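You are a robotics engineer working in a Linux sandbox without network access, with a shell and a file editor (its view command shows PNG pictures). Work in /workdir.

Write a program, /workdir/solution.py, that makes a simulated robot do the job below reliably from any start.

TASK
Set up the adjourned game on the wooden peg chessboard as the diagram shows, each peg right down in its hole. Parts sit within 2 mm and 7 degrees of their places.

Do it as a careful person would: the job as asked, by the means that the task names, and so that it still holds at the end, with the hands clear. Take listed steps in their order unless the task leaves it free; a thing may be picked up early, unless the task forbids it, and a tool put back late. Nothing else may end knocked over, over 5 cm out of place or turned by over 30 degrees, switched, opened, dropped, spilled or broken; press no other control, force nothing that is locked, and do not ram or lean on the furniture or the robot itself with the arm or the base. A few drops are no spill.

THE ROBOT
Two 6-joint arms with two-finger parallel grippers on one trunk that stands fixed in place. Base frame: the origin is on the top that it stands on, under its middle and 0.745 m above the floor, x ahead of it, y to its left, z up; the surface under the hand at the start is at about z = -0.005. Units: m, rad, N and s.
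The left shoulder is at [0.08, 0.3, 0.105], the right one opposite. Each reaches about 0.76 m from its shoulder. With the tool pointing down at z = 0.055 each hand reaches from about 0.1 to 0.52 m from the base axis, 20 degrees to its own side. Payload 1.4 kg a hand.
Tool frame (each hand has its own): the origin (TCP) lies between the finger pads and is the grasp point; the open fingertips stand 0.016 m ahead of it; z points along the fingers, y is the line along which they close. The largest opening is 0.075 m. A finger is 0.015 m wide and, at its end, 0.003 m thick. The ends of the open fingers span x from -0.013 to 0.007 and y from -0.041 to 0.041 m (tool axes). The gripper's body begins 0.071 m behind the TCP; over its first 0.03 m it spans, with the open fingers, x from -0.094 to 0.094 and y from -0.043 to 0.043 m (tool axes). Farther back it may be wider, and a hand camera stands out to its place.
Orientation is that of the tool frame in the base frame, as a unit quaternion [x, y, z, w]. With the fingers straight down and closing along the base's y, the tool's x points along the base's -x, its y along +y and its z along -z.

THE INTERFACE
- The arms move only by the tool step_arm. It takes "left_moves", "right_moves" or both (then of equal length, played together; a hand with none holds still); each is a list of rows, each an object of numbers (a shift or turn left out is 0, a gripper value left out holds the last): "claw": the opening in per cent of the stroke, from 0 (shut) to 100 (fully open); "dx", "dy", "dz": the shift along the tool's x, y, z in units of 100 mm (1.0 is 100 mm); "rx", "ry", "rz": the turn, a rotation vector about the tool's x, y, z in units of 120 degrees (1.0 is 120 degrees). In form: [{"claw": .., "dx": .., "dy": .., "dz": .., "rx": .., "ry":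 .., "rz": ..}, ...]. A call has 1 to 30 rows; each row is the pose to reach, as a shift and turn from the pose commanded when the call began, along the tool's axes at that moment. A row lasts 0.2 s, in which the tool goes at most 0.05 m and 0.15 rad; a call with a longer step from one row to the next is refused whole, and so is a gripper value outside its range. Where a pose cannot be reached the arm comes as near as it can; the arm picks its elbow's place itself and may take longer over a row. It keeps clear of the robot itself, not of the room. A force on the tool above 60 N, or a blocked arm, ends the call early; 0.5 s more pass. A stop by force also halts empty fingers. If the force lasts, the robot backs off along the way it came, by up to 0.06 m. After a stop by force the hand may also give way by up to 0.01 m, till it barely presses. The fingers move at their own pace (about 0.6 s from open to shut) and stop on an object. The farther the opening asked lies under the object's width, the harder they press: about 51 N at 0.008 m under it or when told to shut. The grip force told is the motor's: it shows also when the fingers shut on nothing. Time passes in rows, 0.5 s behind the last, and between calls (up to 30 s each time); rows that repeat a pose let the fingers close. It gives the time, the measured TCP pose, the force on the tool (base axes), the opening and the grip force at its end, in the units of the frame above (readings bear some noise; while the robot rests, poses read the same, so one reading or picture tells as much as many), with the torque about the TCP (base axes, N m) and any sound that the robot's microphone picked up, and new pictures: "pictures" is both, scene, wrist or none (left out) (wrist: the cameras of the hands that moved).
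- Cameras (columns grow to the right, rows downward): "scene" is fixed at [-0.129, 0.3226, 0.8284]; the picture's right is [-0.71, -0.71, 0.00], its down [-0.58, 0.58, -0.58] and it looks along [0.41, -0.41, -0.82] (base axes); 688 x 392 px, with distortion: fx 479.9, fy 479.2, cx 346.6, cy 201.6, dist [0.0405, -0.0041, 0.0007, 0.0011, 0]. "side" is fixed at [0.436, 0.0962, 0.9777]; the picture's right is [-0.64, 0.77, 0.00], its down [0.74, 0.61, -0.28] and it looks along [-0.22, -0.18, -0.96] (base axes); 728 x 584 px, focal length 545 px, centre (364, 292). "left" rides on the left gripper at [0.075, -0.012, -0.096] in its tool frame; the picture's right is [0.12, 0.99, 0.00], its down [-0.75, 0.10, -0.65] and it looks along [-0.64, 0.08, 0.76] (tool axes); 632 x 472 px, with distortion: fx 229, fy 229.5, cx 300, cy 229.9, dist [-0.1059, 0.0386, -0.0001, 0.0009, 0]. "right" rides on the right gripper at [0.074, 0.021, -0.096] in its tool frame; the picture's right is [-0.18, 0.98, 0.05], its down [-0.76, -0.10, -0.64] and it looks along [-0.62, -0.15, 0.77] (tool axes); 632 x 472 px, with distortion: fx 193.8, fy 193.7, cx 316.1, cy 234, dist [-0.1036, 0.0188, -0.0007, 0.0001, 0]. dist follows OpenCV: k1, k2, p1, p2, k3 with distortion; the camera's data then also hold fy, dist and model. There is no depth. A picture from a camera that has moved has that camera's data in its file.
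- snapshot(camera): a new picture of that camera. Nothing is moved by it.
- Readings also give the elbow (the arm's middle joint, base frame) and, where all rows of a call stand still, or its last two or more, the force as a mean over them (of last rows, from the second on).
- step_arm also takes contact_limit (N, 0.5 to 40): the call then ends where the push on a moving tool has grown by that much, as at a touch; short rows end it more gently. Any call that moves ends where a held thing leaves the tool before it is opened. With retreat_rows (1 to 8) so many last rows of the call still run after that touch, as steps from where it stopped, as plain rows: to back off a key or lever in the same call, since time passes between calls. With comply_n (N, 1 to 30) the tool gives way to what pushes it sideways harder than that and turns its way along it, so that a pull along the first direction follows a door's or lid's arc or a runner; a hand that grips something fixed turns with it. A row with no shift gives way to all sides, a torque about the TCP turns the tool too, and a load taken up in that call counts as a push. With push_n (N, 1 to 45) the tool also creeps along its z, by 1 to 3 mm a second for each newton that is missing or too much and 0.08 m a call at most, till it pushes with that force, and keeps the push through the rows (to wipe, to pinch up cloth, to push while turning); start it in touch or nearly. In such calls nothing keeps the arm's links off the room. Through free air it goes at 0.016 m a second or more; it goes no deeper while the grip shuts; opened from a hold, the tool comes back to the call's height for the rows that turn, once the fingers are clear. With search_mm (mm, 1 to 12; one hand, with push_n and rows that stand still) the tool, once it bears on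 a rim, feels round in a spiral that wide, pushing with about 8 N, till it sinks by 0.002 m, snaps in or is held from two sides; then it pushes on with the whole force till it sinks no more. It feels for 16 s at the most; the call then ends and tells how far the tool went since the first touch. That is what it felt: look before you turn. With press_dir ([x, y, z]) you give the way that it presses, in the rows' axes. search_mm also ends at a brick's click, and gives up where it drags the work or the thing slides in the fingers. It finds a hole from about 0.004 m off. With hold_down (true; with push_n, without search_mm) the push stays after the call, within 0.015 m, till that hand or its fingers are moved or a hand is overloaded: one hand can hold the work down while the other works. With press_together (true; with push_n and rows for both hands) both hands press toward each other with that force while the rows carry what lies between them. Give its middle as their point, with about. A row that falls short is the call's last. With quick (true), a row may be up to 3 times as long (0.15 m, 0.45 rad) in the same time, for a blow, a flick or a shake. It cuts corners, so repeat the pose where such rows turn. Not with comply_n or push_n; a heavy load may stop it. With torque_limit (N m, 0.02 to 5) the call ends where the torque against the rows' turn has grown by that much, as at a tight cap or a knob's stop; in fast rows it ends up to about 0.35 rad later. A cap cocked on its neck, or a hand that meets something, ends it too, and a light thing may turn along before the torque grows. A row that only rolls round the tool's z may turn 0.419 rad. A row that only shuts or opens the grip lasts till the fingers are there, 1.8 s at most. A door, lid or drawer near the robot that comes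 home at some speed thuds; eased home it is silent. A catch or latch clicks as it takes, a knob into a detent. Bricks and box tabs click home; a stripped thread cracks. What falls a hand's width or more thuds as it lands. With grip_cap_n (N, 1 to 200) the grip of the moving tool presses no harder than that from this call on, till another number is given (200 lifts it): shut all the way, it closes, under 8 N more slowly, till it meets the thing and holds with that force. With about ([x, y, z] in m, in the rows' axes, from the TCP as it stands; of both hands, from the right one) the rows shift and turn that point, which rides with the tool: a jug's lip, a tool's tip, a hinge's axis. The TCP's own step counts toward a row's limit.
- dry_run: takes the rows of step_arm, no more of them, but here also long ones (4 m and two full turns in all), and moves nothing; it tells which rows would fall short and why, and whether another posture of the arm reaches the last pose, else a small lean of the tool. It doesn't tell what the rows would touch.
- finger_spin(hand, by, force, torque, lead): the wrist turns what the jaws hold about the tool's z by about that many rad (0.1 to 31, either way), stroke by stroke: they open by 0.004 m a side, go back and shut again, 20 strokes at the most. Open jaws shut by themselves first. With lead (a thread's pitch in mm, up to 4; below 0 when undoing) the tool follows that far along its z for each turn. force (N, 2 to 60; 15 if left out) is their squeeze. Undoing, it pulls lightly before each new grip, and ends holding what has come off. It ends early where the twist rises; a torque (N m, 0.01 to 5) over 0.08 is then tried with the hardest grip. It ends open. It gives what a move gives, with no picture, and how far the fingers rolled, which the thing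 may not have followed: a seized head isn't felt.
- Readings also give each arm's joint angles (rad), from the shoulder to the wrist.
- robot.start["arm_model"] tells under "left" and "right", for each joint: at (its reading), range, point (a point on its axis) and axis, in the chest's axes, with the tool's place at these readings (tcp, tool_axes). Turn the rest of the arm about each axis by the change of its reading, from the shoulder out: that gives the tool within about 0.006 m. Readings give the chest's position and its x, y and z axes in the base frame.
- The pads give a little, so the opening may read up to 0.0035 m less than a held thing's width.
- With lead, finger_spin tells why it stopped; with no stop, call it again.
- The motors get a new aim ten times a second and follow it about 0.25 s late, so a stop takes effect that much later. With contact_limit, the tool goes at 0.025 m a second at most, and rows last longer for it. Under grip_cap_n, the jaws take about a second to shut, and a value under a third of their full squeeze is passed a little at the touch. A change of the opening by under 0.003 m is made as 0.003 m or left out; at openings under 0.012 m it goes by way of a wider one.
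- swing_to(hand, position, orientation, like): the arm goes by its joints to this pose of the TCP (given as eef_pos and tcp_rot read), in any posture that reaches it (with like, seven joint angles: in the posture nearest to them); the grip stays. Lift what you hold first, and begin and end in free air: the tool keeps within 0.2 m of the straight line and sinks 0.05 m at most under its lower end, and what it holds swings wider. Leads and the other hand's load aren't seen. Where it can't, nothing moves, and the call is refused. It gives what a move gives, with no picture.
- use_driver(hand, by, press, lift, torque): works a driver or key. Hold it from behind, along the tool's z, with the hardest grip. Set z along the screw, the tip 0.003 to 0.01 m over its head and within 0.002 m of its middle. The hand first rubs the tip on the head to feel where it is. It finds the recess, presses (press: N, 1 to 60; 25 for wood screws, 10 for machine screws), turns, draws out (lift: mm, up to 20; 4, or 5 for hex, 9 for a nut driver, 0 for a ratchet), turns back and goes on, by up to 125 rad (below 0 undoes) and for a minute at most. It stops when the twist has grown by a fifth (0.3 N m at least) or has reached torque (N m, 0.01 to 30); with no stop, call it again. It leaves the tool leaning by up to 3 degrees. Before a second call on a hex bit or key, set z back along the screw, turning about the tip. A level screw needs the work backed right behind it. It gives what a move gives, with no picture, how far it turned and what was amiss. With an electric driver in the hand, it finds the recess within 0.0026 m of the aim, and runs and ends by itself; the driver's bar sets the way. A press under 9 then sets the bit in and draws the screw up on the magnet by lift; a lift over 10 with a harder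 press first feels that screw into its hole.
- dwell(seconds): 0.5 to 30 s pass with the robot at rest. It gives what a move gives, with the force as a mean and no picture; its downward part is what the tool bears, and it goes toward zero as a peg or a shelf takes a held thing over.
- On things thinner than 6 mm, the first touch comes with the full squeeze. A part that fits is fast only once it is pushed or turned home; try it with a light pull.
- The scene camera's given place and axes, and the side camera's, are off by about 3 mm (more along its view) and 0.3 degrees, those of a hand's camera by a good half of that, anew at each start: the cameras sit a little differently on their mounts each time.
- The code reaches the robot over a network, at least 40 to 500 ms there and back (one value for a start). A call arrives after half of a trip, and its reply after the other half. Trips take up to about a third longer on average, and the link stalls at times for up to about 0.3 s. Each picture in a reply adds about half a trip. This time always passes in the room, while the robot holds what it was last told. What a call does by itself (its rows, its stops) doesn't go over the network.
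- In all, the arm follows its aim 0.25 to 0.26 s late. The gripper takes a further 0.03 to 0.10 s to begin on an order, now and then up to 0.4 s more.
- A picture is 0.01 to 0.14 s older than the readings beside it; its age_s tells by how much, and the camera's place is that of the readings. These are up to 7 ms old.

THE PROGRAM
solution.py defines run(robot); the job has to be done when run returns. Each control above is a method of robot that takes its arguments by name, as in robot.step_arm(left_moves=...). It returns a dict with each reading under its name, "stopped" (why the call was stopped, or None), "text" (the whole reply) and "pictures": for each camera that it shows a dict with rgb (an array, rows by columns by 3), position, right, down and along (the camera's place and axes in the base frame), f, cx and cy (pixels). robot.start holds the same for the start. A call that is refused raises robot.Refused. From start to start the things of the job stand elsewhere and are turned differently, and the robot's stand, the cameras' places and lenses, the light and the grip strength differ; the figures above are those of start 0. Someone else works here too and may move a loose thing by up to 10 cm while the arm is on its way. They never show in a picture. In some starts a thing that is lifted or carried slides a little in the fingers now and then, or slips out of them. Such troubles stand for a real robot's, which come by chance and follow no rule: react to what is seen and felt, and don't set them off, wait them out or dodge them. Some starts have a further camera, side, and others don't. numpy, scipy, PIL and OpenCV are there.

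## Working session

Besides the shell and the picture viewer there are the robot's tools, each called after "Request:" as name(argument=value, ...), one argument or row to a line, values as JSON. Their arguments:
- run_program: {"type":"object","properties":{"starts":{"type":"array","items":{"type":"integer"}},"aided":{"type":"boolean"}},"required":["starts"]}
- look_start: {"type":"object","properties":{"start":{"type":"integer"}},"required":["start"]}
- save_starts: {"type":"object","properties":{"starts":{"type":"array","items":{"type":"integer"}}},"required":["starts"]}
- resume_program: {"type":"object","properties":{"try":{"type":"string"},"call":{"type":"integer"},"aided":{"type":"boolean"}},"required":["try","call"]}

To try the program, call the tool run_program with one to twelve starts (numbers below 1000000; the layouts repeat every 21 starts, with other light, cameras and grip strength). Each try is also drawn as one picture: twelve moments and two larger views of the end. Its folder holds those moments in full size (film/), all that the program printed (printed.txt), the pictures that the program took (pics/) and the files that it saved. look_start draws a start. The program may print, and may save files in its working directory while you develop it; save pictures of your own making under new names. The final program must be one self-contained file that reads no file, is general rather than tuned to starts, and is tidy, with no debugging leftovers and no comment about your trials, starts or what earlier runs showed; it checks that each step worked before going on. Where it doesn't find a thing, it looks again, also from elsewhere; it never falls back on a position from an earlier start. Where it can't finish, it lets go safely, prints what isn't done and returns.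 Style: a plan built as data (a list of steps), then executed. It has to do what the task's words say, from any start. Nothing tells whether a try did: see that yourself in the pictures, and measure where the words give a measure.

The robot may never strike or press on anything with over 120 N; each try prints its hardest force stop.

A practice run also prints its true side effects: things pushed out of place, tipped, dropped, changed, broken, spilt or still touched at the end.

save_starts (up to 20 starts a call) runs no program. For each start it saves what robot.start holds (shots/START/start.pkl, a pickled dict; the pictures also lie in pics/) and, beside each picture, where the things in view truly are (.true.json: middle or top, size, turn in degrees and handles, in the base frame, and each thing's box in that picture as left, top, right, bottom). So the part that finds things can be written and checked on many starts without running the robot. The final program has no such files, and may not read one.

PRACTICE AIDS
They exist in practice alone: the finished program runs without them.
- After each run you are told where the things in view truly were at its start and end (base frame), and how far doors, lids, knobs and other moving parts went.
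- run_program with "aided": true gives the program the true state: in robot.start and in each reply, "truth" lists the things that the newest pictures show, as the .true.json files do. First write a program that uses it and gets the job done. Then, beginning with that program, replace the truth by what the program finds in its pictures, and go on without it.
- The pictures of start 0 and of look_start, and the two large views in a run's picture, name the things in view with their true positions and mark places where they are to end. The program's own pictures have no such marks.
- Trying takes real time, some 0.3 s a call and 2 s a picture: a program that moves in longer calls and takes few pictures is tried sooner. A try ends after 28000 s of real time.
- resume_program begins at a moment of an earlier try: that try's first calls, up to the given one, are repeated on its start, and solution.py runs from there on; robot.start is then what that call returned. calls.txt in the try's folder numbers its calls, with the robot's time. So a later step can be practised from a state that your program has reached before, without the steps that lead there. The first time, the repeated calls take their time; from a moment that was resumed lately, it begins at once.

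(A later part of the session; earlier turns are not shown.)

```bash
cd /workdir && ls -la src dev && wc -l src/*.py
```

```text
dev:
total 304
drwxr-xr-x 3 agent agent  4096 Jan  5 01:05 .
drwxr-xr-x 9 agent agent  4096 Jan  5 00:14 ..
drwxr-xr-x 2 agent agent  4096 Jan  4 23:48 __pycache__
-rw-r--r-- 1 agent agent   793 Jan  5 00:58 a.py
-rw-r--r-- 1 agent agent   159 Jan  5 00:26 b.py
-rw-r--r-- 1 agent agent  2663 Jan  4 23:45 brd.py
-rw-r--r-- 1 agent agent 45014 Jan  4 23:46 cal.pkl
-rw-r--r-- 1 agent agent  1470 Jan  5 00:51 cls.py
-rw-r--r-- 1 agent agent  2049 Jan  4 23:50 common.py
-rw-r--r-- 1 agent agent  3935 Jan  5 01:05 data.py
-rw-r--r-- 1 agent agent  1550 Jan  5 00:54 det.py
-rw-r--r-- 1 agent agent  4626 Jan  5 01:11 devlog.py
-rw-r--r-- 1 agent agent   621 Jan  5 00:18 ed.py
-rw-r--r-- 1 agent agent  1708 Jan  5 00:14 fake.py
-rw-r--r-- 1 agent agent  2651 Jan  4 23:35 geo.py
-rw-r--r-- 1 agent agent     0 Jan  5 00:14 hooks.py
-rw-r--r-- 1 agent agent  1280 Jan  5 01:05 pl.py
-rw-r--r-- 1 agent agent   920 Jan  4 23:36 plot.py
-rw-r--r-- 1 agent agent  1190 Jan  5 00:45 res.py
-rw-r--r-- 1 agent agent  4316 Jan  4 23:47 rig.py
-rw-r--r-- 1 agent agent   917 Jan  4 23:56 shapes.py
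-rw-r--r-- 1 agent agent 84289 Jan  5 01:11 sol.py
-rw-r--r-- 1 agent agent 89363 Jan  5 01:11 soldev.py
-rw-r--r-- 1 agent agent  1333 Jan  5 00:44 tfit.py

src:
total 112
drwxr-xr-x 2 agent agent  4096 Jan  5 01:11 .
drwxr-xr-x 9 agent agent  4096 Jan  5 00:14 ..
-rw-r--r-- 1 agent agent  5379 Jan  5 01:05 10_geometry.py
-rw-r--r-- 1 agent agent  6081 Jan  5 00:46 20_shapes.py
-rw-r--r-- 1 agent agent  7969 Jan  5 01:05 30_view.py
-rw-r--r-- 1 agent agent  5173 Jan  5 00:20 35_reading.py
-rw-r--r-- 1 agent agent  2511 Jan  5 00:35 40_table.py
-rw-r--r-- 1 agent agent 14454 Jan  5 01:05 45_pieces.py
-rw-r--r-- 1 agent agent  6357 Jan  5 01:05 50_scene.py
-rw-r--r-- 1 agent agent 12044 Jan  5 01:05 60_arm.py
-rw-r--r-- 1 agent agent  2112 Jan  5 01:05 70_survey.py
-rw-r--r-- 1 agent agent  7856 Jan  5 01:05 75_planning.py
-rw-r--r-- 1 agent agent  6127 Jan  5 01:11 80_handling.py
-rw-r--r-- 1 agent agent  8716 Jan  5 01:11 90_job.py
  146 src/10_geometry.py
  150 src/20_shapes.py
  172 src/30_view.py
   95 src/35_reading.py
   49 src/40_table.py
  268 src/45_pieces.py
  136 src/50_scene.py
  241 src/60_arm.py
   43 src/70_survey.py
  161 src/75_planning.py
  122 src/80_handling.py
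  181 src/90_job.py
 1764 total
```

```bash
cd /workdir && cat src/10_geometry.py src/20_shapes.py src/60_arm.py
```

```text
"""Sets up the position that the diagram shows on the peg chessboard.

Everything is measured with the two hand cameras. The world frame lies close to the base
frame, with z = 0 on the table; the board's checker pattern ties both arms to it.
Lengths are in metres and angles in radians unless a comment says otherwise.
"""
import itertools
from collections import Counter
from dataclasses import dataclass, replace
from functools import cached_property

import cv2
import numpy as np
from scipy import ndimage
from scipy.optimize import least_squares, linear_sum_assignment
from scipy.spatial import cKDTree
from scipy.spatial.transform import Rotation

MM = 1e-3
DEG = np.pi / 180
X, Y, Z = np.eye(3)
inv = np.linalg.inv


class Failed(Exception):
    """A step did not have the result it should have."""


# ---------------------------------------------------------------- geometry

def length(v):
    return np.sqrt(np.einsum("...i,...i", v, v))


def unit(v):
    return v / (length(v)[..., None] + 1e-12)


def vec(*parts):
    return np.stack(np.broadcast_arrays(*parts), -1).astype(float)


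def pose(rotation=np.eye(3), position=np.zeros(3)):
    """Homogeneous transform; leading axes of the arguments give a stack of them."""
    shape = np.broadcast_shapes(np.shape(rotation)[:-2], np.shape(position)[:-1])
    result = np.zeros(shape + (4, 4))
    result[..., :3, :3], result[..., :3, 3], result[..., 3, 3] = rotation, position, 1
    return result


def shift(x=0.0, y=0.0, z=0.0):
    return pose(position=vec(x, y, z))


def turn(axis, angle):
    cross = np.cross(np.eye(3), axis)
    angle = np.asarray(angle, float)[..., None, None]
    return pose(np.eye(3) + np.sin(angle) * cross + (1 - np.cos(angle)) * (cross @ cross))


def nudge(six):
    """Transform from a rotation vector followed by a shift."""
    return pose(cv2.Rodrigues(np.array(six[:3], float))[0], six[3:])


def rotation_vector(frame):
    return Rotation.from_matrix(frame[..., :3, :3]).as_rotvec()


def origin(frame):
    return frame[..., :3, 3]


def apply(frame, points):
    """Points of a frame in its parent; a stack of frames takes a list of points."""
    offset = origin(frame) if frame.ndim == 2 else origin(frame)[..., None, :]
    return np.asarray(points) @ np.swapaxes(frame[..., :3, :3], -1, -2) + offset


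def heading(v):
    return np.arctan2(v[..., 1], v[..., 0])


def grid(xs, ys, z=0.0):
    """Points of a plane, as rows (y) by columns (x) by 3."""
    return vec(np.asarray(xs)[None, :], np.asarray(ys)[:, None], z)


def combinations(*choices):
    """One flat array per list of choices, covering every combination."""
    return [a.ravel() for a in np.meshgrid(*choices, indexing="ij")]


# ---------------------------------------------------------------- arm kinematics

HANDS = ("left", "right")
ARM_BASE = {"left": np.array([0.06, 0.3, 0.0]), "right": np.array([0.06, -0.3, 0.0])}
SHOULDER = (0.02, 0.105)            # outward and upward from the arm's base
UPPER_ARM = 0.264
FOREARM = np.hypot(0.245, 0.06)
FOREARM_BEND = np.arctan2(0.06, 0.245)
WRIST_LINK = 0.074
WRIST_CENTRE = np.array([-0.044, 0.0, -0.1663])     # in the tool frame
DOWN = np.diag([-1.0, 1.0, -1.0, 1.0])
# Joints: swivel, shoulder, elbow, wrist pitch, wrist side tilt, roll.
JOINT_MIN = np.array([-2.2, -1.5, 0.45, -1.53, -1.45, -2.04])
JOINT_MAX = np.array([2.2, 2.0, 3.0, 1.53, 1.45, 2.04])
DEAD_BAND = np.array([5, 15, 9, 13, 10, 8]) * 1e-3    # how far friction lets a joint trail


def forward(q):
    """Tool pose, and the places of shoulder, elbow and both wrist joints, from the arm's base."""
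    swivel, shoulder, elbow, pitch, side, roll = np.moveaxis(np.asarray(q, float), -1, 0)
    pitch = shoulder + elbow + pitch
    out, up = SHOULDER
    joints = []
    for link, angle in ((0.0, shoulder), (UPPER_ARM, shoulder),
                        (FOREARM, shoulder + elbow - FOREARM_BEND), (WRIST_LINK, pitch)):
        out, up = out + link * np.sin(angle), up + link * np.cos(angle)
        joints.append(vec(out * np.cos(swivel), out * np.sin(swivel), up))
    tool = turn(Z, swivel) @ turn(Y, pitch - np.pi) @ turn(X, side) @ turn(Z, roll) @ DOWN
    tool[..., :3, 3] = joints[-1] - tool[..., :3, :3] @ WRIST_CENTRE
    return tool, np.stack(joints, -2)


def inverse(tool):
    """Joint angles for a tool pose given from the arm's base; see joint_margin for validity."""
    wrist = origin(tool) + tool[..., :3, :3] @ WRIST_CENTRE
    swivel = heading(wrist)
    m = turn(Z, -swivel) @ tool @ DOWN
    pitch = np.arctan2(m[..., 0, 2], m[..., 2, 2])
    side = -np.arcsin(np.clip(m[..., 1, 2], -1, 1))
    roll = np.arctan2(m[..., 1, 0], m[..., 1, 1])
    out = length(wrist[..., :2]) + WRIST_LINK * np.sin(pitch) - SHOULDER[0]
    up = wrist[..., 2] + WRIST_LINK * np.cos(pitch) - SHOULDER[1]
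    cosine = (out ** 2 + up ** 2 - UPPER_ARM ** 2 - FOREARM ** 2) / (2 * UPPER_ARM * FOREARM)
    bend = np.arccos(np.clip(cosine, -1, 1))
    shoulder = np.arctan2(out, up) - np.arctan2(FOREARM * np.sin(bend),
                                                UPPER_ARM + FOREARM * np.cos(bend))
    elbow = bend + FOREARM_BEND
    return vec(swivel, shoulder, elbow, pitch + np.pi - shoulder - elbow, side, roll)


def joint_margin(q):
    """Angle left to the nearest joint limit; below zero the pose is out of reach."""
    return np.minimum(q - JOINT_MIN, JOINT_MAX - q).min(-1)


# ---------------------------------------------------------------- shapes

SQUARE = 0.026
BOARD_SIZE = np.array([0.236, 0.236, 0.022])
RACK_SIZE = np.array([0.156, 0.08, 0.014])
FOAM_SIZE = np.array([0.132, 0.096, 0.014])
CARD_SQUARE = 0.0324
CARD_LEAN = 60 * DEG
PEG = 0.009
COLOURS = ("cream", "red")

# Turned outlines as (height over the peg's tip, radius) in mm.
FOOT = [(0, 1.3), (4, 2.75), (8.9, 2.75), (9, 9.7), (11.6, 10), (13.6, 8.3), (15.2, 8.5),
        (17.2, 6.7)]
PROFILES = {kind: np.array(FOOT + upper) * MM for kind, upper in {
    "pawn": [(20, 4.9), (25.9, 3.7), (26, 6.1), (27.5, 6.1), (28.3, 3.3), (30.2, 4.9),
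             (33.3, 5.7), (36.2, 4.9), (38.2, 2.9), (39, 0.5)],
    "rook": [(32.5, 5.8), (34, 7.4), (45, 7.4)],
    "knight": [(19, 6.7)],
    "bishop": [(20, 5.4), (31.7, 3.9), (32, 6.8), (33.5, 6.8), (34, 3.7), (37, 5.4), (41, 6.15),
               (45, 4.6), (49.3, 1.4), (50.4, 1.8), (52, 0.5)],
    "queen": [(20.5, 5.5), (37.2, 4.1), (37.5, 7), (39, 7), (39.5, 4.2), (44, 5), (51, 6.9),
              (52.5, 6.7), (53.8, 1.4), (55.5, 1.7), (57, 0.5)],
    "king": [(20.5, 5.7), (39.7, 4.3), (40, 7), (41.5, 7), (42, 4.5), (46, 5.2), (53, 6.7),
             (54.1, 6), (55.3, 1.8), (60, 2.4), (64, 1.4)]}.items()}
# The knight's head: convex (forward, height) outlines in mm of a slab 10 mm thick.
HORSE = [[(-6.4, 19), (-7.6, 29), (-7.2, 33.6), (1.9, 31.2), (6.4, 23.5), (6.4, 19)],
         [(-7.4, 31), (-6.9, 36), (-3.9, 42.7), (2, 47), (3.3, 43.8), (1.9, 31)],
         [(0, 34), (3.3, 43.8), (9.9, 36.4), (10, 34), (8, 33)]]
KINDS = tuple(PROFILES)
HEIGHT = {kind: PROFILES[kind][-1, 0] for kind in KINDS} | {"knight": 0.047}


def convex_parts(kind):
    """Point sets whose convex hulls together make up a piece."""
    angles = np.linspace(0, 2 * np.pi, 24, endpoint=False)
    rings = [vec(r * np.cos(angles), r * np.sin(angles), h) for h, r in PROFILES[kind]]
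    parts = [np.vstack(pair) for pair in zip(rings, rings[1:])]
    if kind == "knight":
        parts += [np.array([(x, y, z) for x, z in part for y in (-5, 5)]) * MM for part in HORSE]
    return parts


PARTS = {kind: convex_parts(kind) for kind in KINDS}


@dataclass(eq=False)
class Piece:
    """A chessman. Its frame has the origin at the peg's tip, z up its axis, x to a knight's nose."""
    colour: str
    kind: str
    frame: np.ndarray
    score: float = 0.0

    def __str__(self):
        return f"{self.colour} {self.kind}"

    @property
    def axis(self):
        return self.frame[:3, 2]

    @property
    def middle(self):
        return self.at(HEIGHT[self.kind] / 2)

    @property
    def upright(self):
        return self.axis[2] > np.cos(25 * DEG)

    def at(self, height):
        return origin(self.frame) + np.multiply.outer(height, self.axis)

    def moved(self, transform):
        return replace(self, frame=transform @ self.frame)

    def spheres(self):
        heights = np.linspace(0.002, HEIGHT[self.kind] - 0.005, 7)
        return self.at(heights), np.interp(heights, [0.002, 0.008, 0.014, 0.02],
                                           [0.003, 0.01, 0.01, 0.007])

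    def distance(self, points):
        x, y, z = np.moveaxis(apply(inv(self.frame), points), -1, 0)
        radial, top = np.hypot(x, y), HEIGHT[self.kind]
        head = np.hypot(np.maximum(abs(x - 0.0012) - 0.004, 0), y) - 0.0055 \
            if self.kind == "knight" else radial - 0.007
        parts = ((radial - 0.003, 0.0, PEG), (radial - 0.01, PEG, 0.015), (head, 0.015, top))
        return np.min([rounded_max(out, np.maximum(low - z, z - high))
                       for out, low, high in parts], 0)


def rounded_max(*gaps):
    """Signed distance to a solid from the distances beyond its perpendicular faces."""
    return np.sqrt(sum(np.maximum(g, 0) ** 2 for g in gaps)) + np.minimum(np.max(gaps, 0), 0)


@dataclass
class Box:
    """A block whose frame lies in the middle of its top face."""
    frame: np.ndarray
    size: np.ndarray

    def distance(self, points):
        half = np.asarray(self.size) / 2
        beyond = abs(apply(inv(self.frame), points) + Z * half) - half
        return rounded_max(*np.moveaxis(beyond, -1, 0))

    def entry(self, eye, points):
        """At which share of the way from the eye to each point the box is hit; else infinity."""
        half = np.asarray(self.size) / 2
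        start, way = apply(inv(self.frame), eye) + Z * half, (points - eye) @ self.frame[:3, :3] + 1e-12
        middle, depth = -start / way, half / abs(way)
        enter, leave = (middle - depth).max(-1), (middle + depth).min(-1)
        return np.where((0 < enter) & (enter < leave), enter, np.inf)


@dataclass
class Rod:
    start: np.ndarray
    end: np.ndarray
    radius: float

    def distance(self, points):
        span, offset = self.end - self.start, points - self.start
        along = np.clip((offset * span).sum(-1) / (span * span).sum(-1), 0, 1)
        return length(offset - along[..., None] * span) - self.radius


# A finger's section along the tool's z: (z, back edge x, thickness). Its front is flat.
FINGER = np.array([(-55, -94, 26), (-45, -80, 21.5), (-38, -65, 18.5), (-22, -45, 11.7),
                   (-11, -33.7, 7), (16, -6, 2.7)]) * MM
FINGER_FRONT = 0.007
FINGER_TIP = 0.016
STROKE = 0.075
# Spheres (x, y, z, radius) round the gripper's body, its motor and the camera's bracket.
HAND_BODY = np.array([(x, y, -74, 19) for x in (-8, -32, -56, -79) for y in (-30, 0, 30)]
                     + [(-44, 0, -z, 34) for z in (105, 135, 166)]
                     + [(x, 0, -100, 10) for x in (10, 30, 50)]) * MM


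def finger_points(opening, levels, spacing):
    """Points on both faces of the finger on the tool's +y side."""
    points = []
    for z in levels:
        back, thickness = (np.interp(z, FINGER[:, 0], FINGER[:, k]) for k in (1, 2))
        count = 2 + int((FINGER_FRONT - back) / (spacing + 0.2 * (FINGER_TIP - z)))
        points += [(x, opening / 2 + y, z) for x in np.linspace(back, FINGER_FRONT, count)
                   for y in (0, thickness)]
    return np.array(points)


# ---------------------------------------------------------------- an arm

# Expected size of each calibration term: joint offsets, backlash, base pose, camera mount.
TERM_SPREAD = np.repeat([0.05, 0.003, 0.02, 0.005, 0.004, 0.003], [6, 6, 3, 3, 3, 3])
REST = np.array([0.0, -0.3, 1.75, 1.5, 0.0, 0.0])
FINGER_LEVELS = np.array([16, 12, 8, 3, -3, -10, -18, -27, -36, -45, -55]) * MM


def backlash(terms, lead):
    """How far the joints are from their readings when the command is ahead by lead."""
    return terms[6:12] * np.tanh(lead / 0.003)


class Arm:
    """Moves one arm in the world frame and keeps its calibration up to date."""

    def __init__(self, robot, hand, scene):
        self.robot, self.hand, self.scene = robot, hand, scene
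        self.stand = pose(position=ARM_BASE[hand])
        self.terms = np.zeros(len(TERM_SPREAD))
        self.sightings = []
        self.held = None        # a Piece whose frame is given in the tool's frame
        self.random = np.random.default_rng(0)
        self.take_readings(robot.start)
        self.hold_here()
        picture = robot.snapshot(camera=hand)["pictures"][hand]
        self.lens = Lens(picture)
        self.given_mount = inv(self.stand @ forward(self.q)[0]) @ camera_pose(picture)

    # Where the arm is.

    def tool_at(self, q, lead=0.0, terms=None):
        terms = self.terms if terms is None else terms
        return self.stand @ nudge(terms[12:18]) @ forward(q + terms[:6] + backlash(terms, lead))[0]

    def joints_at(self, q):
        return apply(self.stand @ nudge(self.terms[12:18]), forward(q + self.terms[:6])[1])

    def solve(self, tool):
        return inverse(inv(self.stand @ nudge(self.terms[12:18])) @ tool) - self.terms[:6]

    def solve_leaning(self, tool):
        """Like solve, but lets the fingers lean outward as far as the wrist needs."""
        across = np.cross(unit((origin(tool) - origin(self.stand)) * [1, 1, 0]), Z)
        leans = turn(across, np.arange(0, 50, 2) * DEG)[:, :3, :3]
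        q = self.solve(pose(leans @ tool[:3, :3], origin(tool)))
        return q[np.argmax(np.minimum(joint_margin(q), 0.02))]

    @property
    def tool(self):
        return self.tool_at(self.q, self.aim - self.q)

    @property
    def mount(self):
        return self.given_mount @ nudge(self.terms[18:])

    def hand_spheres(self, opening, held):
        finger = finger_points(opening, FINGER_LEVELS, 0.004)
        groups = [(finger, np.zeros(len(finger))), (finger * [1, -1, 1], np.zeros(len(finger))),
                  (HAND_BODY[:, :3], HAND_BODY[:, 3]), (apply(self.mount, [-0.01 * Z]), [0.024])]
        if held is not None:
            groups.append(held.spheres())
        return tuple(np.concatenate(column) for column in zip(*groups))

    def rods(self, q):
        """The arm as an obstacle to the other one."""
        shoulder, elbow, pitch, wrist = self.joints_at(q)
        body, tips, camera = apply(self.tool_at(q), [(-0.044, 0, -0.07), (-0.015, 0, -0.01),
                                                     origin(self.mount)])
        return [Rod(shoulder, elbow, 0.045), Rod(elbow, pitch, 0.045), Rod(pitch, wrist, 0.055),
                Rod(wrist, body, 0.065), Rod(body, tips, 0.035), Rod(body, camera, 0.03)]

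    def free_picture(self, opening):
        """1 where the gripper leaves the picture free, else 0."""
        covered = np.zeros(self.lens.shape, np.uint8)
        parts = [finger_points(opening, np.linspace(*span, 4), 0.02) * [1, side, 1]
                 for span in zip(FINGER[:, 0], FINGER[1:, 0]) for side in (1, -1)]
        parts += [vec(*combinations([-0.094, 0.009], [-0.05, 0, 0.05], [-0.055, -0.09])),
                  vec(*combinations([-0.044, -0.014], [-0.032, 0.032], [-0.09, -0.16]))]
        for part in parts:
            fill_hull(covered, self.lens.pixels(apply(inv(self.mount), part)))
        covered[[0, -1], :] = covered[:, [0, -1]] = 1
        return 1 - cv2.dilate(covered, np.ones((3, 3), np.uint8))

    def misfit(self):
        """A function of the terms and a shift of the world that rates all board sightings."""
        q, lead, seen, known = (np.array(column) for column in zip(*self.sightings))
        under_tool = apply(inv(known), origin(self.tool_at(q))[:, None])[:, 0]
        probe = shift(*np.clip(under_tool[:, :2], -0.08, 0.08).T)
        seen, known = seen @ probe, known @ probe
        spread = 0.004 * length(origin(seen))[:, None]

        def errors(terms, world_shift=np.eye(4)):
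            error = inv(world_shift @ known) @ self.tool_at(q, lead, terms) @ self.given_mount \
                @ nudge(terms[18:]) @ seen
            error = np.hstack([origin(error) / spread, rotation_vector(error) / 0.003])
            return np.append(error / (1 + length(error)[:, None] ** 2 / 25) ** 0.35,
                             terms / TERM_SPREAD)

        return errors

    def look(self):
        """Takes a picture; where the board shows, it updates the calibration or the board's pose."""
        view = View(self, self.robot.snapshot(camera=self.hand)["pictures"][self.hand])
        known, board = self.scene.board, None
        settled = self.scene.anchored and len(self.sightings) >= 4
        if settled:
            board = fit_corners(view, known, SQUARE)
            if board is not None:
                board = best_checker(view, [board], SQUARE, 0.25)
        if board is None or board_shift(known, board) > 0.006:
            yaw, height = combinations(np.arange(0, 90, 4) * DEG, [0.022] if settled else [0.005, 0.03])
            middle = (0.33, 0.0) if known is None else origin(known)[:2]
            board = find_checker(view, shift(*middle, height) @ turn(Z, yaw), SQUARE)
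        if board is None or board[2, 2] < np.cos(12 * DEG):
            return view
        if known is not None and board[:3, 0] @ known[:3, 0] < 0:
            board = board @ turn(Z, np.pi)
        view.board_in_camera = inv(view.pose) @ board
        slack = 0.002 + 0.02 * length(origin(view.board_in_camera))
        if known is None or settled and board_shift(known, levelled_board(board)) > slack:
            self.scene.move_board(levelled_board(board))
        self.sightings.append((view.q, view.lead, view.board_in_camera, self.scene.board))
        if self.scene.anchored:
            self.terms = least_squares(self.misfit(), self.terms, x_scale=TERM_SPREAD, max_nfev=8).x
        else:
            self.scene.anchor()
        view.refresh()
        return view

    # Motion.

    def take_readings(self, reply):
        rotation = Rotation.from_quat(reply[f"{self.hand}_tcp_rot"]).as_matrix()
        self.q = inverse(inv(self.stand) @ pose(rotation, reply[f"{self.hand}_eef_pos"]))
        self.opening = reply[f"{self.hand}_grip_width"]
        self.motor_angles = reply[f"{self.hand}_joint angles"]

    def hold_here(self):
        """Commands the pose that is read, so that rows have a known pose to start from."""
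        self.aim = np.clip(self.q, JOINT_MIN, JOINT_MAX)
        tool = self.stand @ forward(self.aim)[0]
        self.take_readings(self.robot.swing_to(
            hand=self.hand, position=origin(tool).tolist(), like=list(self.motor_angles),
            orientation=Rotation.from_matrix(tool[:3, :3]).as_quat().tolist()))

    def play(self, postures, opening=None, **options):
        """Goes through the postures, one row each."""
        postures = np.clip(postures, JOINT_MIN, JOINT_MAX)
        for batch in np.array_split(postures, -(-len(postures) // 30)):
            steps = inv(forward(self.aim)[0]) @ forward(batch)[0]
            values = np.hstack([origin(steps) / 0.1, rotation_vector(steps) / (120 * DEG)])
            rows = [dict(zip(("dx", "dy", "dz", "rx", "ry", "rz"), row)) for row in values.tolist()]
            if opening is not None:
                rows[0]["claw"] = float(100 * opening / STROKE)
            reply = self.robot.step_arm(**{f"{self.hand}_moves": rows}, **options)
            self.take_readings(reply)
            self.aim = batch[-1]
            if reply["stopped"]:
                self.aim = self.q
                raise Failed(reply["stopped"])

    def set_opening(self, opening, **options):
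        self.play([self.aim] * 2, opening, **options)

    def between(self, *postures):
        """Rows along straight lines in joint space."""
        rows = []
        for start, end in zip(postures, postures[1:]):
            tools = forward(np.linspace(start, end, 9))[0]
            steps = inv(tools[:-1]) @ tools[1:]
            count = max(8 * length(origin(steps)).max() / 0.025, abs(end - start).max() / 0.12,
                        8 * length(rotation_vector(steps)).max() / 0.13)
            rows.extend(np.linspace(start, end, int(count) + 2)[1:])
        return np.array(rows)

    def line(self, target, step=0.008):
        """Moves the tool straight to a pose, each joint sent ahead by what friction holds back."""
        start = self.tool
        move = inv(start) @ target
        move = np.append(rotation_vector(move), origin(move))
        count = 1 + int(max(length(move[:3]) / 0.08, length(move[3:]) / step))
        path = np.array([self.solve_leaning(start @ nudge(move * (k + 1) / count)) for k in range(count)])
        way, lead = path[-1] - self.solve(start), (self.aim - self.q) / DEAD_BAND
        ahead = np.sign(way) * np.clip(np.sign(way) * lead, 0.8, 1.6)
        lead = DEAD_BAND * np.where(abs(way) > 0.0007, ahead, np.clip(lead, -0.5, 0.5))
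        self.play(self.between(self.aim, *(path + lead - backlash(self.terms, lead))))

    def settle(self, target, back=Z, tolerance=0.0008):
        """Closes in on a pose from the side back, anew until the tool is in line with it."""
        for attempt in range(6):
            if attempt:
                self.line(pose(position=0.012 * back) @ target)
            self.line(pose(position=0.006 * back) @ target)
            self.line(target)
            miss = length(np.cross(origin(self.tool) - origin(target), back))
            if miss < tolerance * (1 + attempt / 4):
                return
        if miss > 0.004:
            raise Failed(f"the {self.hand} hand is held off its way")

    def raised(self, tool):
        """The pose straight above from which the hand and its load pass over everything."""
        centres, radii = self.hand_spheres(self.opening, self.held)
        return shift(z=max(0, SAFE_HEIGHT + 0.02 - (apply(tool, centres)[:, 2] - radii).min())) @ tool

    def rise(self):
        self.line(self.raised(self.tool), 0.012)

    def travel(self, goal, opening=None):
        """Goes to a posture through free air, by a detour where the straight way is blocked."""
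        start = self.aim
        ends = [tip for tip in origin(self.tool_at(np.array([start, goal]))) if tip[2] < 0.17]

        def gaps(postures):
            return self.scene.clearance(self, postures, max(self.opening, opening or 0), self.held,
                                        SAFE_HEIGHT - 0.01, known_free=ends)

        needed = min(0.012, gaps([start, goal]).min() - 0.002)
        blend = self.random.uniform(0, 1, (400, 6))
        detours = start + blend * (goal - start) + self.random.normal(0, 0.3, blend.shape)
        detours = np.vstack([np.clip(detours, JOINT_MIN + 0.03, JOINT_MAX - 0.03), REST])
        detours = detours[np.argsort(length(detours - start) + length(detours - goal))]

        def routes():
            yield []
            free = detours[gaps(detours) > 0.025]
            yield from ([detour] for detour in free[:40])
            yield from ([a, REST, b] for a, b in zip(free[:20], free[::-1]))

        for route in routes():
            rows = self.between(start, *route, goal)
            if gaps(rows).min() >= needed:
                self.play(rows, opening)
                if (abs(self.aim - self.q) > 3 * DEAD_BAND + 0.02).any():
                    self.hold_here()
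                    raise Failed(f"the {self.hand} arm did not get where it was sent")
                return
        raise Failed(f"no free way for the {self.hand} arm")
```

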